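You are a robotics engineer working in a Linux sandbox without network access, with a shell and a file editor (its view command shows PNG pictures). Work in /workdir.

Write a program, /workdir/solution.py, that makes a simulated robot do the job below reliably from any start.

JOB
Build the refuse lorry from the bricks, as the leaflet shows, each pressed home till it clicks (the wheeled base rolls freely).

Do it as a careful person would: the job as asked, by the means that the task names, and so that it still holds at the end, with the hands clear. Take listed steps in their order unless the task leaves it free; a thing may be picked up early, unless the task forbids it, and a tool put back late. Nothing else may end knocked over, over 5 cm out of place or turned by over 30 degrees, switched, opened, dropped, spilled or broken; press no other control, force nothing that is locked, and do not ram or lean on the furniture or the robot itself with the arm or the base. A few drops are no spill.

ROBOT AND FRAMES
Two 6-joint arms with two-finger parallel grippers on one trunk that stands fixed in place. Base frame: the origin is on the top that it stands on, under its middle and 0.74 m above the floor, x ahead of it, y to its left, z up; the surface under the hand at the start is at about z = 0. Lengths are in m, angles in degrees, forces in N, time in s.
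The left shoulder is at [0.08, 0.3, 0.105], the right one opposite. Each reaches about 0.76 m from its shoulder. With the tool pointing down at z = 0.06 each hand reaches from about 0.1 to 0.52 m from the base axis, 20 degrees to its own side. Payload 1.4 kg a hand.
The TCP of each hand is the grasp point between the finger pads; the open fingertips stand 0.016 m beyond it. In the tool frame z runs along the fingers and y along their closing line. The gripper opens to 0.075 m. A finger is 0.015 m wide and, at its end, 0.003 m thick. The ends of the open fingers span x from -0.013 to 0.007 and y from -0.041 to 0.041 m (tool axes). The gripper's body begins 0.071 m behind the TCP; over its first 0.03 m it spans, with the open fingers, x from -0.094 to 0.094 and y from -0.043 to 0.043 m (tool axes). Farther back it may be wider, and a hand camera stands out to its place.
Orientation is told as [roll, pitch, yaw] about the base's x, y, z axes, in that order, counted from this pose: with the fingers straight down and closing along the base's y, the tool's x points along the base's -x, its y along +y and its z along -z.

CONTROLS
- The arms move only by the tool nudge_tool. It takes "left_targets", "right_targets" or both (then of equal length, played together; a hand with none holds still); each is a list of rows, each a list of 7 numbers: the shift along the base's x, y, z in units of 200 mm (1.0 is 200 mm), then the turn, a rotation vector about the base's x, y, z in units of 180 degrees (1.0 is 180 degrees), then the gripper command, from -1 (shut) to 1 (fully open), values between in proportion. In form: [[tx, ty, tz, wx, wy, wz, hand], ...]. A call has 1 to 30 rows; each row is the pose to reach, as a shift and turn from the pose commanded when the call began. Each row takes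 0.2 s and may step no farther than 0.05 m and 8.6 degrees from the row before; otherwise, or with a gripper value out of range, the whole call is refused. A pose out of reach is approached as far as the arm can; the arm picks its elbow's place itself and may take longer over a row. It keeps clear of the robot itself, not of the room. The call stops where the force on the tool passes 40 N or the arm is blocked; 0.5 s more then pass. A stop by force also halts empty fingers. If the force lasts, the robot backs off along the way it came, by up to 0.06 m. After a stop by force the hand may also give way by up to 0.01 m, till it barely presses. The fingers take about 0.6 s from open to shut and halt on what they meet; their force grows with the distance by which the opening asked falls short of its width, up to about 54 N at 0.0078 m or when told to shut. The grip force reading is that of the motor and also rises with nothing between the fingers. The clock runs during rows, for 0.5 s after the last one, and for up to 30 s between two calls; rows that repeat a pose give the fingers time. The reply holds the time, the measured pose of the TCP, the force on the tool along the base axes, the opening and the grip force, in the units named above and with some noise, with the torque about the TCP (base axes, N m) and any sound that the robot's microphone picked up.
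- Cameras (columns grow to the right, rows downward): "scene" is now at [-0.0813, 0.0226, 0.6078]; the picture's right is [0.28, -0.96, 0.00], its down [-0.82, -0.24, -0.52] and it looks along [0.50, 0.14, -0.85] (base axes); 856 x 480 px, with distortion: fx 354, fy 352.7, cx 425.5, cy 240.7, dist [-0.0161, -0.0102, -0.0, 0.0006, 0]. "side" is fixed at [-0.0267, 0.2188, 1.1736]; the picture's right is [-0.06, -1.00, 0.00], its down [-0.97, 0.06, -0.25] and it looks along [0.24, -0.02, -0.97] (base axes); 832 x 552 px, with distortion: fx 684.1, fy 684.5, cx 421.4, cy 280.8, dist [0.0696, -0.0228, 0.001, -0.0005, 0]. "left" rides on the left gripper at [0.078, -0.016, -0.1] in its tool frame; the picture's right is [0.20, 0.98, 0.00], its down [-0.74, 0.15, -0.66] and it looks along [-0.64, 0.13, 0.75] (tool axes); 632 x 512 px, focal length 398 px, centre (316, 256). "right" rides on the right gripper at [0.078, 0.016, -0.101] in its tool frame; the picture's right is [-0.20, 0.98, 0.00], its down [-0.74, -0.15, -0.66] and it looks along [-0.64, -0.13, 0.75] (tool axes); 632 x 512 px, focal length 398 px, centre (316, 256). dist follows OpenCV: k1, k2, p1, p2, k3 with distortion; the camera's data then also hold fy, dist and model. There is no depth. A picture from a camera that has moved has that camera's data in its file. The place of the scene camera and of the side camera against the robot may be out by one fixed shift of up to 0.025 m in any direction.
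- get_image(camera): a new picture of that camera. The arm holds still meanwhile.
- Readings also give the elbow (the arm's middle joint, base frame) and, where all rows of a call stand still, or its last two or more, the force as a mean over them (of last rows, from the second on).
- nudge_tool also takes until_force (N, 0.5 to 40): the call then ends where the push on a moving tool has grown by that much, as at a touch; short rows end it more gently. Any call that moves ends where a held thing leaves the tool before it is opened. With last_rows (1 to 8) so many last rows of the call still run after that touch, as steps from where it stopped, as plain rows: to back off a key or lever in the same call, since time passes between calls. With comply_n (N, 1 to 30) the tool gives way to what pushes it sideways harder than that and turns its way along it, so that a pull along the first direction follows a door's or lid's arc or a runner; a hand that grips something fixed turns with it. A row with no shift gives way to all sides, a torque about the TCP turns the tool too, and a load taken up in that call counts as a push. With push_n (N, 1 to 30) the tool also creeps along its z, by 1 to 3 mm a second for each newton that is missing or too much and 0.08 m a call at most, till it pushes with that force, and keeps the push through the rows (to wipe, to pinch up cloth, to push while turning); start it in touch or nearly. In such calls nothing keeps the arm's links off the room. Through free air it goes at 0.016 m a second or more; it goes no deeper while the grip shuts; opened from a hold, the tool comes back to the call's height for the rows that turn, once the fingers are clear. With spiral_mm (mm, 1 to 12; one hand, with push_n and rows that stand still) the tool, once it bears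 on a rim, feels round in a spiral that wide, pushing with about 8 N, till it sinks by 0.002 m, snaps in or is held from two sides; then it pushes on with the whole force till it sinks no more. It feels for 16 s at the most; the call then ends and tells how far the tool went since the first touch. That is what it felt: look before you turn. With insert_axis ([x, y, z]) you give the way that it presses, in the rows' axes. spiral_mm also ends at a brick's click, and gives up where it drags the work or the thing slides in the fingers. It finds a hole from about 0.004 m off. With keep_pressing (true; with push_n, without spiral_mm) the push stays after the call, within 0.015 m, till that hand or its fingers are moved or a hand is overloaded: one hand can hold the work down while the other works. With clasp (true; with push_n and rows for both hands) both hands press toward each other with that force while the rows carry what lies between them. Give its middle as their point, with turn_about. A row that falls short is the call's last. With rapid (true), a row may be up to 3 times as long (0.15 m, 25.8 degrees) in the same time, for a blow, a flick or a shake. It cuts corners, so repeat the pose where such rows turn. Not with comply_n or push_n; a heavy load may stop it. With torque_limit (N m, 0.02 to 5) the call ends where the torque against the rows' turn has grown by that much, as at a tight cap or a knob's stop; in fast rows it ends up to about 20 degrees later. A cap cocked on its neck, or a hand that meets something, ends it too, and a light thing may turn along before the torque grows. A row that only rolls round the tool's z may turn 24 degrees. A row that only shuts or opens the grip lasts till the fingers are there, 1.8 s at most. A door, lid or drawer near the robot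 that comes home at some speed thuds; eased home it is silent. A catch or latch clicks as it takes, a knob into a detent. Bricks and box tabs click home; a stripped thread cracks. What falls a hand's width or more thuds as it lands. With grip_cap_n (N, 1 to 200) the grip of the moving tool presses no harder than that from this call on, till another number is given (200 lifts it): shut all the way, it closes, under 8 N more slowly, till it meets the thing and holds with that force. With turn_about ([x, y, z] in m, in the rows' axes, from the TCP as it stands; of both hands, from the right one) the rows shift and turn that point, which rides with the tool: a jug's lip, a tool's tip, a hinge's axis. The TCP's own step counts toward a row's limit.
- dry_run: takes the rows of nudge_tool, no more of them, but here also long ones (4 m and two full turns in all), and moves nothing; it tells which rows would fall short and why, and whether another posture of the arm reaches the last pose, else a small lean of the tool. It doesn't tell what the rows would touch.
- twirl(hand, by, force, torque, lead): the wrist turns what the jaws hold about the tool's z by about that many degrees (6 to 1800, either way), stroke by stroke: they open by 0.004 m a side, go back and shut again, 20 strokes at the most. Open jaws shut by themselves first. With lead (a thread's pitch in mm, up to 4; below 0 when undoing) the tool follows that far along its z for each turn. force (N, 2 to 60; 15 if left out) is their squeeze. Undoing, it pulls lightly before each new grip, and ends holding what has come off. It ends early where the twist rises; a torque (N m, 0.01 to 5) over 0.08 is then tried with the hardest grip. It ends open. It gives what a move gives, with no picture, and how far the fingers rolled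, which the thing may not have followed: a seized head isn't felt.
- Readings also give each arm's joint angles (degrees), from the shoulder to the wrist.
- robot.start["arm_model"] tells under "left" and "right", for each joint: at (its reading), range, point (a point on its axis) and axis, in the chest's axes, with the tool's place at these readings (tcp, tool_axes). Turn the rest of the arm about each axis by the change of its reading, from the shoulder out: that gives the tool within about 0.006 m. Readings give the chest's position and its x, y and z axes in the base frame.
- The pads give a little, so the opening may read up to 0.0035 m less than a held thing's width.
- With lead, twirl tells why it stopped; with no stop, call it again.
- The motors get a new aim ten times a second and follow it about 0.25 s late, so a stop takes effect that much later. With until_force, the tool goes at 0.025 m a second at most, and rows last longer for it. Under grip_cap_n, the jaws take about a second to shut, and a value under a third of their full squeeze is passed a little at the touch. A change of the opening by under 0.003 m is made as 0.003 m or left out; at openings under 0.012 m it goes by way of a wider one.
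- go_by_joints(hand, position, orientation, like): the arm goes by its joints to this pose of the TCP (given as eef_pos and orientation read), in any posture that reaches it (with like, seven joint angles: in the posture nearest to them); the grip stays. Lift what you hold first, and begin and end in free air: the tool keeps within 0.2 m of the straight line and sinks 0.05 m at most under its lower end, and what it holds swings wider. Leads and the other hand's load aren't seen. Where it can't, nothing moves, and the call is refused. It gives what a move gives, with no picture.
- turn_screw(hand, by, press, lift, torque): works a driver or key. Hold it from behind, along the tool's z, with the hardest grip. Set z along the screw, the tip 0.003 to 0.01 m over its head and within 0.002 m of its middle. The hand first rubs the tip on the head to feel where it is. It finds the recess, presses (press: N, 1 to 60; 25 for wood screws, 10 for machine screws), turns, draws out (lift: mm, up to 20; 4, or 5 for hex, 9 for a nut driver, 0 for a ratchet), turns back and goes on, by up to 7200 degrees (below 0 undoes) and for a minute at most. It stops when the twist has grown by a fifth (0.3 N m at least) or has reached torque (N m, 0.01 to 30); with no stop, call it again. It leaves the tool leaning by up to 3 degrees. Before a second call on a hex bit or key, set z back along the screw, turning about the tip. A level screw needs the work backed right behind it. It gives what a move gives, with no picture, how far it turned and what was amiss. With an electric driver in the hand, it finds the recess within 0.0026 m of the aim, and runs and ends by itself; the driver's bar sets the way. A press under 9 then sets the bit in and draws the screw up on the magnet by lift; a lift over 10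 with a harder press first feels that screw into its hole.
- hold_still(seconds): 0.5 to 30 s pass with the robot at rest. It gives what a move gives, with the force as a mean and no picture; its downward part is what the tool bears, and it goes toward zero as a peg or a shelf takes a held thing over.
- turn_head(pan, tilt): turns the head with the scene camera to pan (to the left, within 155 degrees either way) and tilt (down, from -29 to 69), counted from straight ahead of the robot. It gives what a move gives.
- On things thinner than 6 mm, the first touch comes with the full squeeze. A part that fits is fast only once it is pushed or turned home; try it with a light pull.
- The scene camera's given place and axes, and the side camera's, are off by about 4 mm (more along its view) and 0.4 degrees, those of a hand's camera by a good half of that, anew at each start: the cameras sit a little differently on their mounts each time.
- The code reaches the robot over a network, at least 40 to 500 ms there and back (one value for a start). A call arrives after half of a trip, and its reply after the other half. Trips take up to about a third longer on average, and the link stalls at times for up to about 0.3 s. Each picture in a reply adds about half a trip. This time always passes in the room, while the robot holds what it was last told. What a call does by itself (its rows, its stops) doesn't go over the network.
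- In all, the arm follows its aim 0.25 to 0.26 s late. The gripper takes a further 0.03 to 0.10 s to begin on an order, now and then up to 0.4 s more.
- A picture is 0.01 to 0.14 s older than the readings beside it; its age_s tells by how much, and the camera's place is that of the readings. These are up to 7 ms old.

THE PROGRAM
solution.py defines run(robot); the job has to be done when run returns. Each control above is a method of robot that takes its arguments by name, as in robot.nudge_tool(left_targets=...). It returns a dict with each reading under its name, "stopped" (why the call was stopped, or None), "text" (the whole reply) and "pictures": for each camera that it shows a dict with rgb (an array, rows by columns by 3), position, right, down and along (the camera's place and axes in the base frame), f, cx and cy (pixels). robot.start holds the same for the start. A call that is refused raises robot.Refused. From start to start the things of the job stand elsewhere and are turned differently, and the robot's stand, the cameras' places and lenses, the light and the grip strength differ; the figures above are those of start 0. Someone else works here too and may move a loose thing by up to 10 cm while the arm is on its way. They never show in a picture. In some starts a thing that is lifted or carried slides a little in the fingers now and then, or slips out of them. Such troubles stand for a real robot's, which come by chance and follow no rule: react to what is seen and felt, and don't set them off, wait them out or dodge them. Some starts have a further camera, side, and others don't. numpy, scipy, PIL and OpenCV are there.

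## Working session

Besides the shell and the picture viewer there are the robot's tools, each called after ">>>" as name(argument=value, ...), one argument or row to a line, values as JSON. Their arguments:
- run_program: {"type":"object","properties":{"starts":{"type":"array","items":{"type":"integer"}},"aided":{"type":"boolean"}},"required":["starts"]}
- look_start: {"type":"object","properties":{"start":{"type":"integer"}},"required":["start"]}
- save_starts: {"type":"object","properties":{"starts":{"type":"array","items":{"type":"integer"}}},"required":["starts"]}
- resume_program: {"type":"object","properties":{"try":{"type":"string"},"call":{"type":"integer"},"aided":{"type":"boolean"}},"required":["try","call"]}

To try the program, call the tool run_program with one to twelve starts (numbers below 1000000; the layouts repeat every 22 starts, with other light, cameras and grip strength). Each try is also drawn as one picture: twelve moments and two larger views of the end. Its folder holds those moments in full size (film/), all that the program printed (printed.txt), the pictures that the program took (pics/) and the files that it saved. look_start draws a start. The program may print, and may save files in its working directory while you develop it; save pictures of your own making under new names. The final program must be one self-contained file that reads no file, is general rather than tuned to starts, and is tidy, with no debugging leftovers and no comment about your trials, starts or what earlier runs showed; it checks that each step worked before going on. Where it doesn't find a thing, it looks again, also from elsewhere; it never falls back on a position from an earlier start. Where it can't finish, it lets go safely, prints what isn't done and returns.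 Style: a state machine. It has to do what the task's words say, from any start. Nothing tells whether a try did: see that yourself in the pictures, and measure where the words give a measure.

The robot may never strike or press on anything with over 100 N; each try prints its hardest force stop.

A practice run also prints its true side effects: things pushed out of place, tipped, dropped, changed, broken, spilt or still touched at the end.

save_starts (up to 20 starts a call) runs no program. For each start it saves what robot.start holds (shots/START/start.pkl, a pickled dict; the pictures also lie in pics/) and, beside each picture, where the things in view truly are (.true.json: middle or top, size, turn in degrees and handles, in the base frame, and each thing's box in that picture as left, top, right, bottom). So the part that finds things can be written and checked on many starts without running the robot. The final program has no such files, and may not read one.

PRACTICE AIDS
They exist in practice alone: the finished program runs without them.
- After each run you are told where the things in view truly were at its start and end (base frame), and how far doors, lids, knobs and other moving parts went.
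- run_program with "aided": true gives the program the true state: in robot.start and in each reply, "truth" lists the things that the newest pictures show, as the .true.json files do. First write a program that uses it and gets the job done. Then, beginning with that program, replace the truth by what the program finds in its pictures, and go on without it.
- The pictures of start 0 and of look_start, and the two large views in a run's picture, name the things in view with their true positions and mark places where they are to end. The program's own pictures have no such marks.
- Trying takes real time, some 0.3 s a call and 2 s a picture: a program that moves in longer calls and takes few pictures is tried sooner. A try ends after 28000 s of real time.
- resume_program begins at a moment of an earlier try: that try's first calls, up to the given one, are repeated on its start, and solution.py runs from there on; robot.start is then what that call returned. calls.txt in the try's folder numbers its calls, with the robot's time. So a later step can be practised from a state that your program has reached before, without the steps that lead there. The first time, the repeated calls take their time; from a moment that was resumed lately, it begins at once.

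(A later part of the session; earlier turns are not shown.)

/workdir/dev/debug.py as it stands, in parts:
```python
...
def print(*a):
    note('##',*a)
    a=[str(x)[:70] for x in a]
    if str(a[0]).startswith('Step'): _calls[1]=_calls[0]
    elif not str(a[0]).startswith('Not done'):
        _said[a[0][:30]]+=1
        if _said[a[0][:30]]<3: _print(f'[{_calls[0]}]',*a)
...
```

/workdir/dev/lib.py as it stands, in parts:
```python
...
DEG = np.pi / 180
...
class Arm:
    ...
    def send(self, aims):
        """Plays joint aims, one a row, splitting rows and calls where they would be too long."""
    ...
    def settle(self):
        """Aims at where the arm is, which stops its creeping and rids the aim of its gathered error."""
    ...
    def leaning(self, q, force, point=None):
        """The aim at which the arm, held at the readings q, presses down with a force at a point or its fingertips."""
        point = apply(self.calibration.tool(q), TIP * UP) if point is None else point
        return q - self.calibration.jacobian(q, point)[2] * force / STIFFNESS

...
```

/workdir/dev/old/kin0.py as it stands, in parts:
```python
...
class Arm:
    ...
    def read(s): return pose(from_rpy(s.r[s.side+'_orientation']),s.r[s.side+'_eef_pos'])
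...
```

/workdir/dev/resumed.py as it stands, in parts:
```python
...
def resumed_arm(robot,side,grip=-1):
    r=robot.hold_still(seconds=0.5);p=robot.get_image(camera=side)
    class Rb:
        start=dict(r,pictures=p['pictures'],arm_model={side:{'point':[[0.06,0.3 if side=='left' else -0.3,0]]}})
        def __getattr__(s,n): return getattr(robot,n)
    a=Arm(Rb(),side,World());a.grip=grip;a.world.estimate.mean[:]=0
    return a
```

```bash
cd /workdir; for r in 35 14 33 43; do echo "=== $r"; grep -E "touch|lean|hard|heard|came|inspect |##" runs/034_start$r/notes.txt | grep -v "> " | grep -B4 -A5 "pop" | cut -c1-120; done; python3 - <<'E'
import json,glob
f=sorted(glob.glob('/workdir/shots/0/pics/*.true.json'))[0]
print(open(f).read()[:600])
E
```

```text
=== 35
[374]   lean 20 False [-0.5  0.2 18. ] [-0.07  0.51  0.19 -0.3   0.42  0.14]
[375]   lean 28 False [-1.1  0.7 23.9] [ 0.04  1.07  0.39 -0.45  0.46  0.12]
[376]   lean 35 False [ 0.3 -0.5 29.6] [ 0.06  1.64  0.67 -0.6   0.53  0.07]
[378]   hard [-0.3 -0.2 -0.2 -0.5  0.3 -0. ] False (0.78, 0.87, 0.63)
[379]    nudge_tool ['heard: pop']
[383]   came along
[388]   inspect 0.8 (0.87, 0.27, 0.22) 270 True
[388] ## Step 4: the white plate is home.
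[409]   touch [ 0.   0.2  3.6 -0.   0.8 -0.1] [-2.3 -0.2  2.9] (0.08, -0.02) [-0.02 -0.72 -0.11  0.12 -0.04  0.02]
[410]   lean 20 False [-0.7  0.4 18.3] [-0.01  0.29  0.22 -0.5  -0.4   0.01]
--
[513]   lean 28 False [-1.9  0.  24.1] [-0.04  1.28  0.45 -0.25 -0.3   0.08]
[514]   lean 35 False [-1.4  0.4 28.8] [ 0.11  1.87  0.58 -0.37 -0.44  0.  ]
[516]   hard [ 0.4  0.1 -0.2 -1.2 -0.2  0.2] False (0.8, 0.73, 0.87)
[520]   came along
[522]    nudge_tool ['heard: pop']
[525]   inspect 0.83 (0.7, 0.57, 0.46) 291 True
[525] ## Step 6: the green sloped brick is home.
[560]   touch [ 0.1 -0.1  3.1 -0.9  0.2 -0.1] [-2.   0.1  2.2] (-0.04, 0.01) [ 0.12 -0.84  0.12  0.    0.09 -0.1 ]
[561]   lean 20 False [-1.5  0.4 18.2] [ 0.09  0.53  0.15 -0.37 -0.56  0.  ]
[562]   lean 28 False [-2.8  1.2 24.2] [-0.01  1.2   0.58 -0.57 -0.62 -0.03]
--
[565]   hard [ 0.2 -0.2  0.4 -1.5  0.2 -0.1] True (0.77, 0.79, 0.63)
[569]   inspect 0.79 (0.77, 0.45, 0.35) 282 True
[569] ## Step 6: the green 2x4 brick is home.
[594]   touch [ 0.5 -0.2  2.2 -0.4  0.5 -0.2] [-1.9  0.8  1.8] (-0.59, 0.31) [ 0.03 -0.58  0.09  0.04  0.27 -0.02]
[595]    nudge_tool ['heard: pop, click, pop']
[595]   lean 20 True [-0.6  0.4 16.7] [-0.03  0.72  0.26 -0.49 -0.54 -0.09]
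[597]   hard [ 0.3 -0.1 -0.6 -0.8  0.9 -0.2] True (0.68, 0.0, 0.0)
[601]   inspect 0.73 (0.83, 0.37, 0.33) 165 True
[601] ## Step 7: the orange 1x4 brick is home.
[627]   touch [ 0.8  0.4  2.3 -0.8  0.6 -0. ] [-1.1  0.1  2.4] (-0.26, 0.24) [ 0.   -0.69  0.21 -0.08  0.1   0.01]
--
[632]   hard [ 0.7  0.3 -0.4 -1.2  1.   0. ] False (0.74, 0.81, 0.49)
[636]   came along
[641]   inspect 0.74 (0.52, 0.47, 0.44) 165 True
[641] ## Step 7: the orange 1x4 brick is home.
[662]    nudge_tool ['heard: pop']
[665]   touch [ 0.1 -0.6  2.2 -1.3  0.6 -0.3] [-1.2  1.1  1.7] (-0.2, 0.16) [-0.06 -0.7   0.2  -0.09  0.19  0.01]
[666]   lean 20 False [-1.8  0.7 16.7] [ 0.03  0.62  0.27 -0.52 -0.53 -0.06]
[667]   lean 28 False [-1.   0.6 24.5] [ 0.03  0.76  0.53 -0.66 -0.71 -0.07]
[668]   lean 35 False [-1.6 -0.9 28.8] [ 0.2   1.34  0.81 -0.83 -0.82 -0.07]
[670]   hard [-0.4 -0.5 -0.5 -1.4  0.9 -0.4] False (0.61, 0.74, 0.44)
--
[851]   came along
[856]   inspect 0.74 (0.86, 0.21, 0.2) 165 True
[856] ## Step 9: the blue 2x2 brick is home.
[896]   touch [-0.5  0.2  2.3 -1.1  0.5  0.2] [-1.1 -1.1  1.4] (-0.03, 0.05) [ 0.02 -0.74  0.19 -0.21 -0.    0.03]
[897]    nudge_tool ['heard: click, click, pop']
[897]   lean 20 True [ 0.4  0.5 18. ] [-0.07  0.8   0.27 -0.53  0.52  0.14]
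[899]   hard [-0.3  0.1 -0.7 -1.7  0.5  0.2] True (0.67, 0.94, 0.18)
[903]   inspect 0.75 (0.73, 0.26, 0.2) 67 True
[903] ## Step 10: the yellow tile is home.
[924]   touch [ 0.3  0.3  2.8 -1.6  0.9 -0. ] [-0.8  0.9  2.2] (0.02, -0.01) [-0.05 -0.79  0.21  0.06  0.28 -0.04]
=== 14
[510]   inspect 0.82 (0.86, 0.41, 0.31) 327 True
[510] ## Step 5: the green 2x4 brick is home.
[544]   touch [-0.  -0.   3.4 -0.2  0.3 -0. ] [-2.2 -0.2  1.2] (0.01, -0.0) [-0.03 -0.75 -0.23  0.24 -0.    0.05]
[545]   lean 20 False [-0.5  1.1 22.6] [ 0.02  0.56 -0.33  0.08 -0.01  0.08]
[546]    nudge_tool ['heard: pop']
[546]   lean 28 False [ 0.7 -1.4 28.1] [-0.04  0.96 -0.06 -0.09  0.    0.04]
[547]   lean 35 False [ 0.7  0.1 33.7] [-0.    1.5   0.21 -0.21 -0.1   0.1 ]
[549]   hard [-0.   0.   0.1 -0.7  0.2  0.1] False (0.8, 0.87, 0.61)
[553]   came along
[558]   inspect 0.81 (0.86, 0.24, 0.21) 253 True
=== 33
[591]   inspect 0.85 (0.73, 0.57, 0.43) 291 True
[591] ## Step 6: the green sloped brick is home.
[632]   touch [ 0.2 -0.1  2.9  0.2  1.4 -0.1] [-0.8  0.7  3.1] (-0.04, 0.01) [-0.03 -0.64  0.04  0.08  0.53 -0.02]
[633]   lean 20 False [-0.7  0.  19.3] [-0.12  0.35  0.22 -0.35 -0.45  0.03]
[634]    nudge_tool ['heard: pop']
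[634]   lean 28 False [-1.6 -1.  22.9] [-0.06  1.02  0.57 -0.7  -0.59 -0.  ]
[635]   lean 35 False [-1.   0.  29.3] [ 0.03  1.23  1.01 -0.87 -0.78  0.02]
[637]   hard [ 0.3 -0.1 -0.2 -0.3  1.1 -0.1] False (0.81, 0.76, 0.62)
[640]   came along
[645]   inspect 0.79 (0.83, 0.34, 0.34) 277 True
=== 43
[839]   lean 28 False [-1.9  0.3 22.4] [ 0.04  0.93  0.56 -1.02 -0.62 -0.06]
[840]   lean 35 False [-1.   0.5 27.3] [ 0.12  1.61  0.86 -1.11 -0.73 -0.06]
[842]   hard [ 0.9  0.3 -4.7 -1.6  0.5 -0. ] False (0.52, 0.74, 0.44)
[848] ## align: the lorry is not where it was (0.41, 0.74, 0.46)
[852]    nudge_tool ['heard: pop']
[899]   touch [ 0.9 -0.9  1.  -3.  -1.2 -0.1] [-1.2 -0.1  0.1] (-0.21, 0.15) [ 0.05 -0.58  0.1  -0.08 -0.02 -0.04]
[900]   lean 20 False [-4.2  1.1 16.8] [-0.02  0.42  0.18 -0.61 -0.36  0.11]
[901]   lean 28 False [-1.1 -0.5 24.9] [-0.15  0.47  0.92 -0.99  0.09  0.14]
[902]   lean 35 False [-2.5  0.3 30. ] [-0.21  1.23  0.91 -1.24  0.12  0.2 ]
[904]   hard [ 1.1 -0.4  0.4 -2.2 -0.7 -0.1] False (0.55, 0.75, 0.47)
--
[929]   inspect 0.5 (0.37, 0.22, 0.21) 176 True
[929] ## Step 7: the window frame is home.
[948]   touch [-0.6 -0.3  5.4 -0.1  1.   0.1] [-3.4  1.6  1.9] (-0.02, 0.0) [ 0.03 -0.96 -0.13  0.24  0.08 -0.07]
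[949]   lean 20 False [-0.2  1.1 18.7] [-0.04  0.47  0.18 -0.41 -0.38 -0.05]
[950]    nudge_tool ['heard: pop, click, click']
[950]   lean 28 True [-2.1  0.9 25.8] [-0.02  0.94  0.67 -0.7  -0.42 -0.07]
[952]   hard [-1.  -0.7  2.4 -0.5  0.8 -0.2] True (0.55, 0.79, 0.56)
[956]   inspect 0.58 (0.28, 0.75, 0.54) 138 True
[956] ## stands proud
[956] ## Step 8: the grey tile is home.
{"time_s": 0.0, "things": [{"name": "dark grey wheeled base", "centre": [0.351, 0.19, 0.018], "size": [0.128, 0.09, 0.036], "yaw": 114.0, "tilt": 0, "foot_top_z": [0.0, 0.036], "box": [0, 0, 276, 83]}, {"name": "green two-by-four brick", "centre": [0.255, 0.603, 0.012], "size": [0.064, 0.032, 0.023], "yaw": -91.0, "tilt": 0, "foot_top_z": [0.0, 0.023]}, {"name": "green two-by-four brick", "centre": [0.35, 0.018, 0.012], "size": [0.064, 0.032, 0.023], "yaw": -77.0, "tilt": 0, "foot_top_z": [0.0, 0.023]}, {"name": "black two-by-four building plate", "centre": [0.113, -0.093, 0.005], "size": [0.0
```

```bash
cd /workdir; for r in 12 35 33 14 43 25; do echo "=== $r"; grep -E "lean.*True|came along|is home|heard" runs/034_start$r/notes.txt | awk '/heard/{h=h" "$1$NF; next} /lean/{c=c" L"$3; next} /came/{c=c" along"; next} {print $1,$4,$6,$7,$8,"|",c,"|",h; c="";h=""}'; done
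```

```text
=== 12
[166] 2: green 2x4 brick |  along | 
[201] 2: green 2x4 brick |  along | 
[249] 3: black plate is |  along | 
[299] 3: black plate is |  along | 
[355] 4: orange 2x4 brick |  L28 |  [349]click']
[393] 4: white plate is |  along | 
[460] 4: white plate is |  along | 
[508] 5: green 2x4 brick |  along | 
[560] 5: green 2x4 brick |  L28 |  [554]click']
[587] 6: green sloped brick |  L28 |  [581]click']
[641] 6: green 2x4 brick |  along | 
[709] 7: orange 1x4 brick |  along | 
[813] 7: orange 1x4 brick |  along |  [809]click']
[864] 7: window frame is |  along | 
[915] 8: grey tile is |  L28 |  [909]click']
[954] 8: orange plate is |  along | 
[1053] 9: blue 2x2 brick |  along | 
[1096] 9: blue 2x2 brick |  L20 |  [1090]click']
[1121] 10: yellow tile is |  L20 |  [1115]click']
[1166] 10: yellow round brick |  L28 |  [1160]click']
=== 35
[100] 2: green 2x4 brick |  along |  [96]click']
[146] 2: green 2x4 brick |  along | 
[202] 3: black plate is |  along | 
[251] 3: black plate is |  along | 
[302] 4: orange 2x4 brick |  L28 |  [296]click']
[335] 4: white plate is |  along | 
[388] 4: white plate is |  along |  [379]pop']
[418] 5: green 2x4 brick |  L35 |  [412]click']
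[472] 5: green 2x4 brick |  L35 |  [466]click']
[525] 6: green sloped brick |  along |  [522]pop']
[569] 6: green 2x4 brick |  |  [564]click']
[601] 7: orange 1x4 brick |  L20 |  [595]pop']
[641] 7: orange 1x4 brick |  along | 
[679] 7: window frame is |  along |  [662]pop']
[712] 8: grey tile is |  along | 
[768] 8: orange plate is |  L28 |  [762]click']
[808] 9: blue 2x2 brick |  along | 
[856] 9: blue 2x2 brick |  along | 
[903] 10: yellow tile is |  L20 |  [897]pop']
[938] 10: yellow round brick |  along | 
=== 33
[151] 2: green 2x4 brick |  along | 
[215] 2: green 2x4 brick |  along | 
[250] 3: black plate is |  along | 
[323] 3: black plate is |  along | 
[374] 4: orange 2x4 brick |  L28 |  [368]click']
[406] 4: white plate is |  along | 
[438] 4: white plate is |  along | 
[488] 5: green 2x4 brick |  along | 
[543] 5: green 2x4 brick |  along | 
[591] 6: green sloped brick |  along | 
[645] 6: green 2x4 brick |  along |  [634]pop']
[787] 7: orange 1x4 brick |  along |  [683]thud'] [683]one'] [719]thud'] [719]one']
[834] 7: orange 1x4 brick |  L20 |  [828]click']
[905] 7: window frame is |  along | 
[966] 8: grey tile is |  along | 
[1021] 8: orange plate is |  along | 
[1054] 9: blue 2x2 brick |  along | 
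[1112] 9: blue 2x2 brick |  L20 |  [1106]click']
[1166] 10: yellow tile is |  L35 |  [1160]click']
[1199] 10: yellow round brick |  L20 |  [1193]click']
=== 14
[107] 2: green 2x4 brick |  along | 
[150] 2: green 2x4 brick |  along | 
[210] 3: black plate is |  along | 
[263] 3: black plate is |  along | 
[292] 4: orange 2x4 brick |  L20 |  [286]click']
[333] 4: white plate is |  along | 
[388] 4: white plate is |  along | 
[510] 5: green 2x4 brick |  along | 
[558] 5: green 2x4 brick |  along |  [546]pop']
[587] 6: green sloped brick |  L35 |  [581]click']
[635] 6: green 2x4 brick |  L28 |  [629]click']
[696] 7: orange 1x4 brick |  along | 
[763] 7: orange 1x4 brick |  L20 |  [757]click']
[811] 7: window frame is |  along | 
[848] 8: grey tile is |  L28 |  [842]click']
[881] 8: orange plate is |  along | 
=== 43
[138] 2: green 2x4 brick |  along | 
[177] 2: green 2x4 brick |  along | 
[219] 3: black plate is |  along | 
[263] 3: black plate is |  along | 
[320] 4: orange 2x4 brick |  L28 |  [314]click']
[355] 4: white plate is |  along | 
[416] 4: white plate is |  along |  [408]click']
[466] 5: green 2x4 brick |  L20 |  [460]click']
[526] 5: green 2x4 brick |  along | 
[611] 6: green sloped brick |  along | 
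[665] 6: green 2x4 brick |  L20 |  [659]click']
[698] 7: orange 1x4 brick |  L35 |  [692]click']
[761] 7: orange 1x4 brick |  along | 
[929] 7: window frame is |  along |  [852]pop'] [920]click']
[956] 8: grey tile is |  L28 |  [950]click']
[1034] 8: orange plate is |  |  [1029]click']
[1205] 9: blue 2x2 brick |  L35 |  [1200]click']
[1300] 9: blue 2x2 brick |  |  [1293]click'] [1293]one']
[1327] 10: yellow tile is |  L20 |  [1321]click']
=== 25
[106] 2: green 2x4 brick |  along | 
[143] 2: green 2x4 brick |  along | 
[174] 3: black plate is |  along | 
[285] 3: black plate is |  along | 
[334] 4: orange 2x4 brick |  L28 |  [328]click']
[383] 4: white plate is |  along | 
[461] 4: white plate is |  along | 
[520] 5: green 2x4 brick |  along | 
```

```bash
cd /workdir; cat dev/resumed.py dev/build.py; sed -n '120,132p' runs/034_start23/calls.txt; head -3 runs/034_start23/calls.txt; for r in 17 40 41; do grep -E "touch|lean|hard|heard|came|put |##" runs/034_start$r/notes.txt | grep -v "> " | sed -n '1,24p' | cut -c1-120 | grep -A9 "is home"; done
```

```text
import pickle
np.set_printoptions(precision=2,suppress=True,linewidth=200,legacy='1.25')
def note(*a): pass
def show(T): return np.r_[T[:3,3]/MM,rotvec(T[:3,:3])/DEG].round(1)
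def resumed_arm(robot,side,grip=-1):
    r=robot.hold_still(seconds=0.5);p=robot.get_image(camera=side)
    class Rb:
        start=dict(r,pictures=p['pictures'],arm_model={side:{'point':[[0.06,0.3 if side=='left' else -0.3,0]]}})
        def __getattr__(s,n): return getattr(robot,n)
    a=Arm(Rb(),side,World());a.grip=grip;a.world.estimate.mean[:]=0
    return a
import sys,glob,os
here=os.path.dirname(os.path.abspath(__file__))
upto=int(os.environ.get('UPTO',99))
files=[f for f in sorted(glob.glob(here+'/src/[0-9][0-9]_*.py')) if int(os.path.basename(f)[:2])<=upto]
text=''.join(open(f).read() for f in files)
open(here+'/lib.py','w').write(text)
text=text.rstrip('\n')+'\n'+''.join('\n\n'+open(f).read() for f in sys.argv[1:])
open(os.environ.get('OUT',here+'/../solution.py'),'w').write(text)
120 251.9 s go_by_joints
121 252.0 s get_image
122 253.3 s nudge_tool
123 253.3 s get_image
124 254.7 s nudge_tool
125 254.7 s get_image
126 256.1 s nudge_tool
127 256.1 s get_image
128 258.2 s nudge_tool
129 258.3 s get_image
130 261.0 s nudge_tool
131 262.4 s nudge_tool
132 264.0 s nudge_tool
1 5.6 s nudge_tool
2 10.6 s nudge_tool
3 12.3 s turn_head
[136] ## Step 2: the green 2x4 brick is home.
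[155]   touch [-0.1  0.3  3.3 -0.   0.3  0.2] [-2.9  1.3  2.7] (-0.02, 0.01) [ 0.04 -0.77 -0.04  0.12 -0.02 -0.01]
[156]   lean 20 False [-0.2  0.  20.8] [ 0.06  0.21  0.12 -0.33 -0.1  -0.06]
[157]   lean 28 False [-0.4  1.  26.2] [-0.02  0.65  0.28 -0.62 -0.1   0.02]
[158]   lean 35 False [-2.1  0.2 31.8] [-0.01  1.21  0.61 -0.62 -0.19  0.01]
[160]   hard [-0.2  0.3  0.1 -0.2  0.2  0.2] False (0.78, 0.81, 0.61)
[165] ## align: the lorry is not where it was (0.44, 0.84, 0.74)
[171]    nudge_tool ['heard: click']
[171] put [  5.7  -0.2 -30.6  -0.1  -0.5   0.1] [ 1.5 -1.8 21.6]
[330] ## search: not found: green 2x4 brick
[129] ## Step 2: the green 2x4 brick is home.
[150]   touch [-0.1  0.2  3.3 -0.2  0.7  0. ] [-0.8  1.1  2.7] (-0.02, -0.0) [ 0.08 -0.78 -0.07  0.02 -0.05 -0.06]
[151]   lean 20 False [-0.4  0.3 19.9] [-0.15  0.33 -0.02 -0.21  0.    0.05]
[152]   lean 28 False [ 0.5  0.6 26.5] [-0.19  0.84  0.18 -0.31 -0.16  0.1 ]
[153]   lean 35 False [ 1.3  0.4 30.5] [-0.25  1.45  0.42 -0.43 -0.51  0.06]
[155]   hard [-0.1  0.2  0.1 -0.7  0.   0.1] False (0.85, 0.82, 0.64)
[164] ## align: the lorry is not where it was (0.42, 0.82, 0.77)
[170]    nudge_tool ['heard: click']
[170] put [  4.2   0.  -29.5  -0.   -0.7  -0.1] [ 1.3  0.9 23.2]
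[335] ## search: not found: green 2x4 brick
[149] ## Step 2: the green 2x4 brick is home.
[162] put [ 1.4  1.2  0.9  0.  -0.1  0.3] [-1.9  1.   2.9]
[184]   touch [ 0.   0.2  3.2  0.1  0.1 -0. ] [-1.6 -1.   2.1] (-0.02, 0.01) [-0.01 -0.82  0.06 -0.06 -0.08  0.04]
[185]   lean 20 False [-0.6 -0.2 20.6] [-0.04  0.27  0.16 -0.33  0.1   0.04]
[186]   lean 28 False [-0.2 -1.  27.1] [ 0.12  0.82  0.1  -0.42  0.   -0.02]
[187]   lean 35 False [-0.5  0.4 32. ] [ 0.19  1.33  0.63 -0.66  0.01 -0.09]
[189]   hard [ 0.   0.2  0.2 -0.3  0.1  0. ] False (0.73, 0.8, 0.62)
[194] ## align: the lorry is not where it was (0.43, 0.81, 0.75)
[200]    nudge_tool ['heard: click']
[200] put [  4.7  -1.4 -29.3   0.3  -0.3  -0.3] [-0.1  2.3 24.3]
```

```bash
cd /workdir; cat dev/src/20_parts.py; sed -n 1,80p dev/src/40_kinematics.py
```

```text
# ---------------------------------------------------------------- the parts and the leaflet's steps

PITCH, BRICK, PLATE, DECK = 16 * MM, 19.2 * MM, 6.4 * MM, 31.6 * MM
STUD, STUD_OUTER, STUD_INNER, SEAM = 4.3 * MM, 4.6 * MM, 2.9 * MM, 0.25 * MM
WALL, TUBE = 3.0 * MM, (4.8 * MM, 6.4 * MM)


class Shape:
    """Sample points on a thing's edges, and the convex bodies it is made of.

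    Its origin is the middle of its underside, and x runs along its length.
    """

    def __init__(self):
        self.points, self.tangents, self.brighter = np.zeros((3, 0, 3))
        self.solids, self.studs = [], []

    def add(self, points, tangents, brighter=0.0):
        self.points = np.r_[self.points, points]
        self.tangents = np.r_[self.tangents, np.broadcast_to(tangents, points.shape)]
        self.brighter = np.r_[self.brighter, np.broadcast_to(brighter, points.shape)]

    def line(self, a, b):
        count = max(1, int(np.linalg.norm(b - a) / (1.5 * MM)))
        self.add(a + np.outer((np.arange(count) + 0.5) / count, b - a), unit(b - a))

    def loop(self, corners):
        for a, b in zip(corners, np.roll(corners, 1, axis=0)):
            self.line(a, b)

    def ring(self, T, radius, count, outside=0):
        """A circle round the z axis of T; outside is +1 or -1 where that side is brighter or darker."""
        a = (np.arange(count) + 0.5) * 2 * np.pi / count
        out = np.c_[np.cos(a), np.sin(a), 0 * a] @ T[:3, :3].T
        self.add(T[:3, 3] + radius * out, np.cross(T[:3, 2], out), outside * out)
        return T[:3, 3] + radius * out

    def prism(self, half_length, profile):
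        ends = [np.array([[s * half_length, y, z] for y, z in profile]) for s in (-1, 1)]
        for end in ends:
            self.loop(end)
        for a, b in zip(*ends):
            self.line(a, b)
        self.solids.append(Solid(np.vstack(ends)))

    def block(self, half_length, half_width, low, high):
        self.prism(half_length, [(-half_width, low), (half_width, low), (half_width, high), (-half_width, high)])

    def cylinder(self, T, radius, low, high, count):
        rims = [self.ring(T @ shift(z=z), radius, count)[::count // 16] for z in (low, high)]
        self.solids.append(Solid(np.vstack(rims)))

    def stud_grid(self, columns, rows, z, y=0.0):
        for i, j in itertools.product(range(columns), range(rows)):
            top = shift((i - (columns - 1) / 2) * PITCH, y + (j - (rows - 1) / 2) * PITCH, z + STUD)
            self.ring(top, STUD_INNER, 12, 1)
            self.ring(top, STUD_OUTER, 12, -1)
            self.studs.append(top[:3, 3])

    def hollow(self, columns, rows):
        """The inner edge of the walls and the ends of the tubes, which show when a part lies on its back."""
        x, y = columns * PITCH / 2 - WALL, rows * PITCH / 2 - WALL
        self.loop(np.array([(-x, -y, SEAM), (x, -y, SEAM), (x, y, SEAM), (-x, y, SEAM)]))
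        for i in range((columns - 1) * (rows - 1)):
            for radius in TUBE:
                self.ring(shift((i + 1 - columns / 2) * PITCH, 0, SEAM), radius, 16)

    def corners(self):
        return np.vstack([solid.corners for solid in self.solids] + self.studs)

    def joined(self, other, T):
        """This shape with another one set on it at T; edges that end up buried are left out."""
        whole = Shape()
        solids = [s.moved(T) for s in other.solids]
        keep = np.min([s.distance(self.points) for s in solids], axis=0) > -1 * MM
        whole.add(self.points[keep], self.tangents[keep], self.brighter[keep])
        points = apply(T, other.points)
        fresh = np.min([s.distance(points) for s in self.solids], axis=0) > 0.5 * MM
        whole.add(points[fresh], other.tangents[fresh] @ T[:3, :3].T, other.brighter[fresh] @ T[:3, :3].T)
        whole.solids = self.solids + solids
        whole.studs = [p for p in self.studs if min(s.distance(p) for s in solids) > 0]
        whole.studs += [apply(T, p) for p in other.studs]
        return whole


class Kind:
    """A sort of part: its colour, size, shape and the turn after which it looks the same."""

    def __init__(self, name, colour, columns, rows, height, form="brick"):
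        self.name, self.colour, self.height, self.form = name, colour, height, form
        self.length, self.width = columns * PITCH, rows * PITCH
        self.period = 2 * np.pi if form == "slope" else np.pi / 2 if columns == rows else np.pi
        self.shape = shape = Shape()
        x, y = self.length / 2 - SEAM, self.width / 2 - SEAM
        if form == "slope":
            shape.prism(x, [(-y, SEAM), (y, SEAM), (y, height), (0, height), (-y, PLATE)])
        elif form == "round":
            shape.cylinder(pose(), x - 0.15 * MM, SEAM, height, 64)
        elif form == "base":
            shape.block(x, y, height - 9.8 * MM, height)
            for along, side in itertools.product((-1, 1), (-1, 1)):
                axle = pose(rx(-side * np.pi / 2), (along * 49 * MM, 0, 13.8 * MM))
                shape.cylinder(axle, 13.6 * MM, 33.6 * MM, 46.4 * MM, 16)
        else:
            shape.block(x, y, SEAM, height)
        if form not in ("base", "round"):
            shape.hollow(columns, rows)
        if form == "slope":
            shape.stud_grid(columns, 1, height, PITCH / 2)
        elif form != "tile":
            shape.stud_grid(columns, rows, height)

    def resting(self, rotation):
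        """Its pose over its spot on the table when it is turned thus."""
        corners = self.shape.corners() @ rotation.T
        return pose(rotation, np.r_[-(rotation @ UP)[:2] * self.height / 2, -corners[:, 2].min()])

    def turns(self, rest):
        return np.arange(0, self.period if abs(rest[2, 2]) > 0.99 else 2 * np.pi, 7.5 * DEG)

    def tumbles(self):
        """The ways in which it may lie after a fall, other than upright."""
        rotations = [rx(np.pi / 2), rx(np.pi)]
        if self.form == "slope":
            rotations += [rx(-np.pi / 2), rx(138.6 * DEG)]
        if self.form == "round":
            rotations += [rx(np.pi / 2) @ rz(spin * DEG) for spin in (30, 60)]
        if self.length > self.width and self.height == BRICK:
            rotations += [ry(np.pi / 2)]
        return [self.resting(rotation) for rotation in rotations]


BASE = Kind("wheeled base", "dark", 8, 4, DECK, "base")
GREEN = Kind("green 2x4 brick", "green", 4, 2, BRICK)
SLOPE = Kind("green sloped brick", "green", 4, 2, BRICK, "slope")
BLACK_PLATE = Kind("black plate", "dark", 4, 2, PLATE)
WHITE_PLATE = Kind("white plate", "pale", 4, 2, PLATE)
WINDOW = Kind("window frame", "pale", 4, 1, 2 * BRICK, "window")
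ORANGE = Kind("orange 2x4 brick", "orange", 4, 2, BRICK)
ORANGE_SLIM = Kind("orange 1x4 brick", "orange", 4, 1, BRICK)
ORANGE_PLATE = Kind("orange plate", "orange", 4, 2, PLATE)
GREY_TILE = Kind("grey tile", "pale", 4, 2, PLATE, "tile")
BLUE = Kind("blue 2x2 brick", "blue", 2, 2, BRICK)
BEACON = Kind("yellow round brick", "yellow", 2, 2, BRICK, "round")
YELLOW_TILE = Kind("yellow tile", "yellow", 2, 2, PLATE, "tile")
KINDS = [BASE, GREEN, SLOPE, BLACK_PLATE, WHITE_PLATE, WINDOW, ORANGE, ORANGE_SLIM, ORANGE_PLATE,
         GREY_TILE, BLUE, BEACON, YELLOW_TILE]


class Slot:
    """A part's place in the lorry: in studs from the middle of the base, in plates above its deck, and its turn."""

    def __init__(self, step, kind, x, y, level, turn):
        self.step, self.kind = step, kind
        self.pose = pose(rz(turn * DEG), (x * PITCH, y * PITCH, DECK + level * PLATE))
        self.camera_side = np.array([-np.sign(x), -float(x == 0), 0])
        self.over_axle = abs(x) >= 3

    def pose_for(self, seat):
        """Of the part's equivalent poses, the one that has the hand's camera over the lorry's middle."""
        turns = np.arange(0, 2 * np.pi - 0.1, self.kind.period)
        return max((self.pose @ flat(0, 0, turn) for turn in turns),
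                   key=lambda T: (T @ inv(seat))[:3, 0] @ self.camera_side)

    def open_side(self):
        """The level direction away from the parts that already stand beside this one; nil where none do."""
        body = box_round(apply(self.pose, self.kind.shape.solids[0].corners), np.array([1, 1, -1]) * MM).corners
        for built in LEAFLET[:LEAFLET.index(self)]:
            corners = apply(built.pose, built.kind.shape.solids[0].corners)
            if (corners.min(0) < body.max(0)).all() and (corners.max(0) > body.min(0)).all():
                return unit((self.pose - built.pose)[:3, 3] * np.abs(self.camera_side))
        return np.zeros(3)


# The cab is at +x and the building arm at -y.
LEAFLET = [Slot(*entry) for entry in (
    (2, GREEN, 0, -1, 0, 0), (2, GREEN, 0, 1, 0, 0),
    (3, BLACK_PLATE, -3, 0, 0, 90), (3, BLACK_PLATE, 3, 0, 0, 90),
    (4, ORANGE, 3, 0, 1, 90), (4, WHITE_PLATE, 1, 0, 3, 90), (4, WHITE_PLATE, -1, 0, 3, 90),
    (5, GREEN, 0, -1, 4, 0), (5, GREEN, 0, 1, 4, 0),
    (6, SLOPE, -1, 0, 7, -90), (6, GREEN, 1, 0, 7, 90),
    (7, ORANGE_SLIM, 2.5, 0, 4, 90), (7, ORANGE_SLIM, 2.5, 0, 7, 90), (7, WINDOW, 3.5, 0, 4, 90),
    (8, GREY_TILE, 1, 0, 10, 90), (8, ORANGE_PLATE, 3, 0, 10, 90),
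    (9, BLUE, -3, 0, 1, 90), (9, BLUE, -3, 0, 4, 90),
    (10, YELLOW_TILE, -3, 0, 7, 90), (10, BEACON, 3, 0, 11, 90))]


# ---------------------------------------------------------------- the arm's kinematics, bulk and calibration

# Joints: swing, shoulder, elbow, wrist pitch, wrist roll, twist.
# At zero the upper arm is upright, the forearm level and the tool points down.
LOWEST = np.array([-140, -86, -66, -176, -86, -116]) * DEG
HIGHEST = np.array([140, 116, 76, -3, 86, 116]) * DEG
STIFFNESS = np.array([80.0, 80.0, 80.0, 10.0, 10.0, 10.0])
FRICTION_LAG = np.array([0.4, 0.95, 0.75, 0.62, 0.66, 0.6]) * DEG
UPPER_ARM, FOREARM = np.array([0, 0, 0.264]), np.array([0.245, 0, 0.06])
WRIST, HAND = np.array([0, 0, -0.074]), np.array([-0.044, 0, -0.1663])
SHOULDER_OUT = 0.02
TIP, OPENING = 16 * MM, 75 * MM


def chain(q, foot):
    """Points on the six joint axes, the axes, and the pose of the TCP."""
    swung = rz(q[0])
    shoulder = foot + swung[:, 0] * SHOULDER_OUT
    elbow = shoulder + swung @ ry(q[1]) @ UPPER_ARM
    wrist = elbow + swung @ ry(q[1] + q[2]) @ FOREARM
    pitched = swung @ ry(q[1] + q[2] + q[3])
    knuckle = wrist + pitched @ WRIST
    R = pitched @ rx(q[4]) @ rz(q[5])
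    points = np.array([foot, shoulder, elbow, wrist, knuckle, knuckle])
    axes = np.array([UP, swung[:, 1], swung[:, 1], swung[:, 1], pitched[:, 0], R[:, 2]])
    return points, axes, pose(R @ DOWN, knuckle + R @ HAND)


def forward(q, foot):
    return chain(q, foot)[2]


def jacobian(q, foot, point):
    points, axes, _ = chain(q, foot)
    return np.vstack([np.cross(axes, point - points).T, axes.T])


def inverse(T, foot):
    """The joint angles for a pose of the TCP, or None where it is beyond the arm's length."""
    R = T[:3, :3] @ DOWN
    knuckle = T[:3, 3] - R @ HAND - foot
    swing = np.arctan2(knuckle[1], knuckle[0])
    R = rz(-swing) @ R
    pitch = np.arctan2(R[0, 2], R[2, 2])
    out = np.hypot(knuckle[0], knuckle[1]) - SHOULDER_OUT - WRIST[2] * np.sin(pitch)
    high = knuckle[2] - WRIST[2] * np.cos(pitch)
    upper, fore, span = UPPER_ARM[2], np.hypot(FOREARM[0], FOREARM[2]), np.hypot(out, high)
    if not upper - fore < span < upper + fore:
        return None
    shoulder = np.arctan2(out, high) - np.arccos((upper ** 2 + span ** 2 - fore ** 2) / (2 * upper * span))
    elbow = np.arccos((span ** 2 - upper ** 2 - fore ** 2) / (2 * upper * fore)) - np.arctan2(FOREARM[0], FOREARM[2])
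    return np.array([swing, shoulder, elbow, pitch - shoulder - elbow,
                     -np.arcsin(np.clip(R[1, 2], -1, 1)), np.arctan2(R[1, 0], R[1, 1])])


def finger_solids(gap):
    """The two fingers in the tool frame, each as a slim end and a thick root."""
    end = [(7, 0, 16), (7, 3, 16), (-7.5, 0, 16), (-7.5, 3, 16), (7, 0.5, -15), (7, 7, -15), (-31, 1, -15), (-31, 4, -15)]
    root = end[4:] + [(7, 3, -65), (7, 24, -65), (7, 24, -50), (-60, 3, -52), (-60, 12, -52), (-60, 3, -71), (-60, 20, -71)]
    return [Solid(np.array(part) * [MM, side * MM, MM] + [0, side * gap / 2, 0])
            for side in (-1, 1) for part in (end, root)]


def fingertips():
    """The outline of the open fingers' ends, as the hand's camera sees it."""
    shape = Shape()
    for side in (-1, 1):
        outline = np.array([(6.3, 6.2, -4.1), (6.3, 2.6, 15.9), (5.4, 0.1, 15.7), (-5.1, -0.1, 15.2), (-23.8, 0.3, -5.7)])
        outline = outline * [MM, side * MM, MM] + [0, side * OPENING / 2, 0]
        for a, b in zip(outline, outline[1:]):
            shape.line(a, b)
    return shape


def hand_balls(gap, side):
    """Balls (x, y, z, radius) in the tool frame that fill the fingers, the gripper and the camera."""
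    out = 1 if side == "right" else -1
    balls = [(x, y, -75, 22) for x in (-72, -43, -14) for y in (-24, 24)]
```

```bash
cd /workdir
cat > /tmp/e1.py <<'E'
def run(robot):
    a=resumed_arm(robot,'left')
    raw=robot.nudge_tool
    def say(tag):
        print(tag,a.clicked,a.force,(a.q-q0)/DEG, last[0])
    last=['']
    take=a.take
    def take2(r):
        last[0]=[l for l in r.get('text','').split('\n') if 'heard' in l]
        return take(r)
    a.take=take2
    a.settle(); q0=a.q.copy()
    q=a.q+[0,0.8*DEG,0,0,0,0]
    try:
        for fs in ((4,6,8,8,14,20,20,20),(24,28,28,28),(32,35,35,35),(35,)*15,(38,40,40,40),(42,44,44,44)):
            a.send([a.leaning(q,f) for f in fs]);say(fs[-1])
        for d in ((0,0,0,1.5,0,0),(0,0,0,-1.5,0,0),(0,0,0,0,1.5,0),(0,0,0,0,-1.5,0),(0,0,0,3,0,0),(0,0,0,-3,0,0),(0,0,0,0,3,0),(0,0,0,0,-3,0)):
            a.send([a.leaning(q,35)+np.array(d)*DEG]*4);say(d)
    except Trouble as t:
        print(t);say('stop')
E
python3 dev/build.py dev/resumed.py /tmp/e1.py
```

```text
(no output)
```

>>> resume_program(
  try="runs/034_start23",
  call=129,
)

```text
start 23: the program ran to its end; ended at 283 s after 17 calls; force stops 0; side effects: lorry is still touched; picture: runs/035_start23/film.png
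truly, at the start (base frame, m): dark grey wheeled base middle [0.312, 0.204, 0.018], turned -79.0 degrees; green two-by-four brick middle [0.472, 0.394, 0.012], turned 81.0 degrees; green two-by-four brick middle [0.368, -0.266, 0.012], turned -136.0 degrees; black two-by-four building plate middle [0.497, -0.07, 0.005], turned 36.0 degrees; black two-by-four building plate middle [0.334, -0.006, 0.005], turned 175.0 degrees; orange two-by-four brick middle [0.439, 0.04, 0.012], turned -11.0 degrees; white two-by-four building plate middle [0.66, 0.659, 0.005], turned 67.0 degrees; white two-by-four building plate middle [0.321, 0.693, 0.005], turned 170.0 degrees; green two-by-four brick middle [0.416, 0.67, 0.012], turned 62.0 degrees; green two-by-four brick middle [0.189, 0.637, 0.012], turned -4.0 degrees; green two-by-four sloped brick middle [0.223, -0.148, 0.012], turned 93.0 degrees; green two-by-four brick middle [0.131, -0.052, 0.012], turned -127.0 degrees; orange one-by-four brick middle [0.184, 0.358, 0.012], turned -43.0 degrees; orange one-by-four brick middle [0.58, 0.57, 0.012], turned -118.0 degrees; white one-by-four window frame middle [0.409, 0.34, 0.021], turned -120.0 degrees; grey two-by-four building tile middle [0.28, 0.382, 0.003], turned 155.0 degrees
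truly, at the end (base frame, m): dark grey wheeled base middle [0.341, 0.208, 0.018], turned -108.0 degrees; green two-by-four brick middle [0.472, 0.394, 0.012], turned 81.0 degrees; green two-by-four brick middle [0.368, -0.266, 0.012], turned -136.0 degrees; black two-by-four building plate middle [0.497, -0.07, 0.005], turned 36.0 degrees; black two-by-four building plate middle [0.334, -0.006, 0.005], turned 175.0 degrees; orange two-by-four brick middle [0.439, 0.04, 0.012], turned -11.0 degrees; white two-by-four building plate middle [0.66, 0.659, 0.005], turned 67.0 degrees; white two-by-four building plate middle [0.321, 0.693, 0.005], turned 170.0 degrees; green two-by-four brick middle [0.416, 0.67, 0.012], turned 62.0 degrees; green two-by-four brick middle [0.326, 0.213, 0.044], turned -108.0 degrees; green two-by-four sloped brick middle [0.223, -0.148, 0.012], turned 93.0 degrees; green two-by-four brick middle [0.131, -0.052, 0.012], turned -127.0 degrees; orange one-by-four brick middle [0.184, 0.358, 0.012], turned -43.0 degrees; orange one-by-four brick middle [0.58, 0.57, 0.012], turned -118.0 degrees; white one-by-four window frame middle [0.409, 0.34, 0.021], turned -120.0 degrees; grey two-by-four building tile middle [0.28, 0.382, 0.003], turned 155.0 degrees
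20 False [-0.6 -0.8 19.2] [ 0.01  0.35  0.08 -0.35  0.3  -0.01] []
28 False [-1.1  0.8 26.6] [ 0.03  0.89  0.23 -0.64  0.52  0.07] []
35 False [-2.3  0.4 29.8] [ 0.05  1.49  0.49 -0.71  0.57 -0.05] []
35 False [-1.8  0.6 31.1] [-0.    1.48  0.5  -0.71  0.66  0.  ] []
40 False [-0.3  0.6 34.7] [ 0.14  1.54  0.57 -0.73  0.57 -0.03] []
44 False [-1.6  0.1 38.5] [-0.    1.56  0.61 -0.8   0.67  0.01] []
(0, 0, 0, 1.5, 0, 0) False [-2.   0.2 29.8] [-0.03  1.54  0.43 -0.6   0.67  0.03] []
(0, 0, 0, -1.5, 0, 0) False [-2.8  1.  31.6] [-0.05  1.45  0.52 -0.8   0.66 -0.04] []
(0, 0, 0, 0, 1.5, 0) False [-1.2  0.4 29.6] [-0.04  1.49  0.56 -0.68  0.77 -0.06] []
(0, 0, 0, 0, -1.5, 0) False [-1.4  1.1 30.5] [-0.03  1.49  0.57 -0.67  0.37 -0.07] []
(0, 0, 0, 3, 0, 0) False [-1.7  0.2 28.7] [-0.04  1.54  0.52 -0.59  0.68 -0.06] []
(0, 0, 0, -3, 0, 0) False [-1.9  0.5 32.6] [-0.02  1.51  0.55 -0.8   0.66  0.02] []
(0, 0, 0, 0, 3, 0) False [-1.2  0.1 29.9] [ 0.14  1.5   0.58 -0.73  0.87 -0.04] []
(0, 0, 0, 0, -3, 0) True [-1.2  1.1 31. ] [-0.03  1.51  0.62 -0.74  0.37 -0.07] ['heard: click']
```

```bash
cd /workdir; cat dev/pair.py dev/replay.py; sed -i "s/        print(tag,a.clicked/        robot.get_image(camera='left');print(tag,a.clicked/" /tmp/e1.py; cat >> /tmp/e1.py <<'E'
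    a.send([a.leaning(q,20)]*3+[q]*3);say('off')
E
python3 dev/build.py dev/resumed.py /tmp/e1.py
```

```text
"""fit held part and lorry in one picture, from nominal guesses"""
import sys,os;sys.path.insert(0,os.path.dirname(__file__));from replay import *
def show(T): return np.r_[T[:3,3]/MM,rotvec(T[:3,:3])/DEG].round(1)
def lorry_shape(k):
    s=BASE.shape
    for slot in LEAFLET[:k]: s=s.joined(slot.kind.shape,slot.pose)
    return s
def mount_of(run,side):
    S=start_of(run);roll,pitch,yaw=np.array(S[side+'_orientation'])*DEG
    return inv(pose(rz(yaw)@ry(pitch)@rx(roll)@DOWN,S[side+'_eef_pos']))@camera_pose(S['pictures'][side])
def pair(f,k,mount,h=8*MM,prev=None,slot=None,shape=None,tilt=0.5):
    slot=slot or LEAFLET[k];v=View(load(f));v.last_row=int(.8*v.height);kind=slot.kind
    v.screens=[s.moved(inv(mount)) for s in finger_solids(kind.length-1.3*MM)]
    th=Thing(Filter(),kind,np.eye(4));g=[g for g in grasps(th) if g.true][0];L=Load(th,inv(g.tool));shape=shape or lorry_shape(k)
    if prev: L=prev[0];seen=prev[1].seen
    else: seen=inv(mount)@L.seat@inv(shift(z=h)@slot.pose_for(L.seat))
    pf=L.sight(v,mount,[s.moved(seen) for s in shape.solids] if prev else [])
    if not prev: seen=pf.seen@inv(shift(z=h)@slot.pose_for(L.seat))
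    v.screens+=[s.moved(pf.seen) for s in kind.shape.solids]
    if kind.shape.studs: v.screens.append(box_round(np.array(kind.shape.studs)-UP*STUD/2,np.array([STUD_OUTER,STUD_OUTER,STUD/2])).moved(pf.seen))
    A=adjoint(inv(slot.pose@np.eye(4)));A=adjoint(slot.pose);sp=A@np.diag(np.square([5*MM]*3+[tilt*DEG,tilt*DEG,2*DEG]))@A.T
    st=v.slide(shape,seen,25)[1];lf=v.fit(shape,st,seen,sp);lf=v.fit(shape,lf.seen,seen,sp)
    goal=slot.pose_for(L.seat);rel=inv(lf.seen)@pf.seen
    return L,lf,pf,v,shape,shift(*-goal[:3,3])@rel@inv(pose(goal[:3,:3]))
def overlay(r,box=(130,0,500,300),s=2):
    L,lf,pf,v,shape,rel=r;im=cv2.resize((255*(v.rgb[box[1]:box[3],box[0]:box[2]]/255.)**.7).astype(np.uint8),None,fx=s,fy=s,interpolation=cv2.INTER_CUBIC)
    scr=v.screens
    for sh,f,c,n in((shape,lf,(255,0,255),99),(L.thing.shape,pf,(0,255,255),4)):
        v.screens=scr[:n];i,_=v.visible(sh,f.seen)
        for p in (v.project(apply(f.seen,sh.points[i]))-box[:2]+.5)*s-.5: cv2.circle(im,tuple(np.round(p*8).astype(int)),7,c,-1,cv2.LINE_AA,3)
    v.screens=scr;return im
import sys,os;sys.path.insert(0,os.path.dirname(__file__));from pics import *
import time,re
class Cam:
    def __init__(s,p): s.p=p
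    def get_image(s,camera): return {'pictures':{camera:s.p}}
def start_of(run):
    f=run+'/start.pkl'
    if os.path.exists(f): return pickle.load(open(f,'rb'))
    return pickle.load(open(f"shots/{int(run.split('start')[1])}/start.pkl",'rb'))
def rebuild(run,last=None,verbose=False,skip=()):
    """replays the pictures of a run up to a call (default: the end of study_base)"""
    class Rb: start=start_of(run)
    if last is None: last=int(re.search(r'\[(\d+)\] > decide',open(run+'/notes.txt').read())[1])
    w=World();L,R=Arm(Rb,'left',w),Arm(Rb,'right',w);L.other,R.other=R,L;A=dict(left=L,right=R);P=pics(run)
    w.room=Room([View(load(P[n])) for n in sorted(P) if 'scene' in P[n]][:3],[L.foot,R.foot]);w.unseen=1.0*w.room.is_open(w.cells,8*MM);views={}
    for n in sorted(P):
        side=P[n].split('_')[-1][:-4]
        if n>last or side not in A or n in skip: continue
        a=A[side];a.robot=Cam(load(P[n]));v=a.look();old=set(w.things);w.survey(v);views[n]=v
        if verbose: print(n,side,(a.q/DEG).round(),'+',[t.kind.name for t in w.things if t not in old],'-',[t.kind.name for t in old if t not in w.things])
    w.room.register(w.things)
    return w,L,R,views
def truth(s):
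    return json.load(open(f'shots/{s%22}/pics/000_scene.true.json'))['things']
def plan_picture(w,k=420,extra=()):
    X,Y=np.meshgrid(np.arange(0.85,-0.2,-1/k),np.arange(0.95,-0.8,-1/k),indexing='ij');P=np.dstack([X,Y,0*X]);im=np.zeros(X.shape+(3,),np.uint8)
    for v in w.room.views:
        x=np.dstack([v.sample(v.rgb[...,c],P) for c in range(3)]);im=np.where(x.sum(2,keepdims=True)>0,x,im).astype(np.uint8)
    px=lambda p:(np.c_[(0.95-p[:,1])*k,(0.85-p[:,0])*k]).astype(np.int32)
    for s in w.room.fixtures+w.room.plates: cv2.polylines(im,[cv2.convexHull(px(s.corners))],True,(255,0,0),1)
    for t in w.things:
        for s in t.bulk(): cv2.polylines(im,[cv2.convexHull(px(s.corners))],True,(255,0,255),1)
    return im
if __name__=='__main__':
    ims=[]
    for path in sys.argv[1:]:
        w,L,R,views=rebuild(path);s=int(re.search(r'start(\d+)',path)[1]);E=[]
        for t in truth(s):
            x=min(w.things,key=lambda x:np.linalg.norm(x.middle()[:2]-t['centre'][:2]));e=(x.middle()[:2]-t['centre'][:2])/MM;E.append(np.linalg.norm(e))
            if E[-1]>6: print('  ',t['name'],x.kind.name,e)
        print(path,len(w.things),'err',np.mean(E).round(1),np.max(E).round(1))
        for a in(L,R):
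            i=a.calibration.index;m=w.estimate.mean[i];sd=np.sqrt(np.diag(w.estimate.covariance))[i]
            print('  ',m[:9]/DEG,'shift',m[15:18]/MM,'lean',m[18:20]/DEG,'+-',sd[18:20]/DEG,'mount',m[20:23]/MM,'+-',sd[20:23]/MM)
        ims.append(plan_picture(w))
    sheet(ims,2,'dev/t.png')
```

>>> resume_program(
  try="runs/034_start23",
  call=129,
)

```text
start 23: the program ran to its end; ended at 286 s after 33 calls; force stops 0; side effects: lorry is still touched; picture: runs/036_start23/film.png
truly, at the start (base frame, m): dark grey wheeled base middle [0.312, 0.204, 0.018], turned -79.0 degrees; green two-by-four brick middle [0.472, 0.394, 0.012], turned 81.0 degrees; green two-by-four brick middle [0.368, -0.266, 0.012], turned -136.0 degrees; black two-by-four building plate middle [0.497, -0.07, 0.005], turned 36.0 degrees; black two-by-four building plate middle [0.334, -0.006, 0.005], turned 175.0 degrees; orange two-by-four brick middle [0.439, 0.04, 0.012], turned -11.0 degrees; white two-by-four building plate middle [0.66, 0.659, 0.005], turned 67.0 degrees; white two-by-four building plate middle [0.321, 0.693, 0.005], turned 170.0 degrees; green two-by-four brick middle [0.416, 0.67, 0.012], turned 62.0 degrees; green two-by-four brick middle [0.189, 0.637, 0.012], turned -4.0 degrees; green two-by-four sloped brick middle [0.223, -0.148, 0.012], turned 93.0 degrees; green two-by-four brick middle [0.131, -0.052, 0.012], turned -127.0 degrees; orange one-by-four brick middle [0.184, 0.358, 0.012], turned -43.0 degrees; orange one-by-four brick middle [0.58, 0.57, 0.012], turned -118.0 degrees; white one-by-four window frame middle [0.409, 0.34, 0.021], turned -120.0 degrees; grey two-by-four building tile middle [0.28, 0.382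, 0.003], turned 155.0 degrees
truly, at the end (base frame, m): dark grey wheeled base middle [0.341, 0.209, 0.018], turned -108.0 degrees; green two-by-four brick middle [0.472, 0.394, 0.012], turned 81.0 degrees; green two-by-four brick middle [0.368, -0.266, 0.012], turned -136.0 degrees; black two-by-four building plate middle [0.497, -0.07, 0.005], turned 36.0 degrees; black two-by-four building plate middle [0.334, -0.006, 0.005], turned 175.0 degrees; orange two-by-four brick middle [0.439, 0.04, 0.012], turned -11.0 degrees; white two-by-four building plate middle [0.66, 0.659, 0.005], turned 67.0 degrees; white two-by-four building plate middle [0.321, 0.693, 0.005], turned 170.0 degrees; green two-by-four brick middle [0.416, 0.67, 0.012], turned 62.0 degrees; green two-by-four brick middle [0.326, 0.214, 0.044], turned -108.0 degrees; green two-by-four sloped brick middle [0.223, -0.148, 0.012], turned 93.0 degrees; green two-by-four brick middle [0.131, -0.052, 0.012], turned -127.0 degrees; orange one-by-four brick middle [0.184, 0.358, 0.012], turned -43.0 degrees; orange one-by-four brick middle [0.58, 0.57, 0.012], turned -118.0 degrees; white one-by-four window frame middle [0.409, 0.34, 0.021], turned -120.0 degrees; grey two-by-four building tile middle [0.28, 0.382, 0.003], turned 155.0 degrees
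20 False [ 0.1 -0.4 18.7] [-0.02  0.35  0.12 -0.39  0.3   0.03] []
28 False [-0.8  0.7 26.5] [ 0.06  1.    0.15 -0.58  0.53  0.04] []
35 False [-1.8  1.1 30.2] [ 0.01  1.57  0.5  -0.7   0.67 -0.  ] []
35 False [-2.3  1.6 29.7] [ 0.02  1.57  0.51 -0.71  0.67 -0.02] []
40 False [-1.4  0.5 34.6] [ 0.09  1.61  0.55 -0.69  0.67  0.01] []
44 False [-2.4  0.2 38.4] [ 0.01  1.63  0.59 -0.75  0.67 -0.  ] []
(0, 0, 0, 1.5, 0, 0) False [-1.2  0.5 30.2] [-0.02  1.57  0.44 -0.64  0.67  0.03] []
(0, 0, 0, -1.5, 0, 0) False [-2.7  0.8 31.5] [ 0.03  1.55  0.37 -0.75  0.66 -0.02] []
(0, 0, 0, 0, 1.5, 0) False [-0.7  0.3 30.8] [ 0.02  1.54  0.54 -0.72  0.77 -0.02] []
(0, 0, 0, 0, -1.5, 0) False [-1.2  0.2 29.6] [-0.04  1.5   0.67 -0.79  0.47 -0.05] []
(0, 0, 0, 3, 0, 0) False [-0.5  0.4 28.7] [ 0.01  1.55  0.55 -0.63  0.67 -0.01] []
(0, 0, 0, -3, 0, 0) False [-0.9 -0.2 31.1] [-0.02  1.49  0.58 -0.81  0.66  0.03] []
(0, 0, 0, 0, 3, 0) False [-1.   1.  30.8] [ 0.09  1.49  0.67 -0.81  0.97  0.02] []
(0, 0, 0, 0, -3, 0) True [-1.9  0.1 29.6] [-0.1   1.47  0.67 -0.85  0.36  0.  ] ['heard: click']
off True [ 0.3 -0.2  1.7] [-0.09  0.57  0.24 -0.43  0.52 -0.01] []
```

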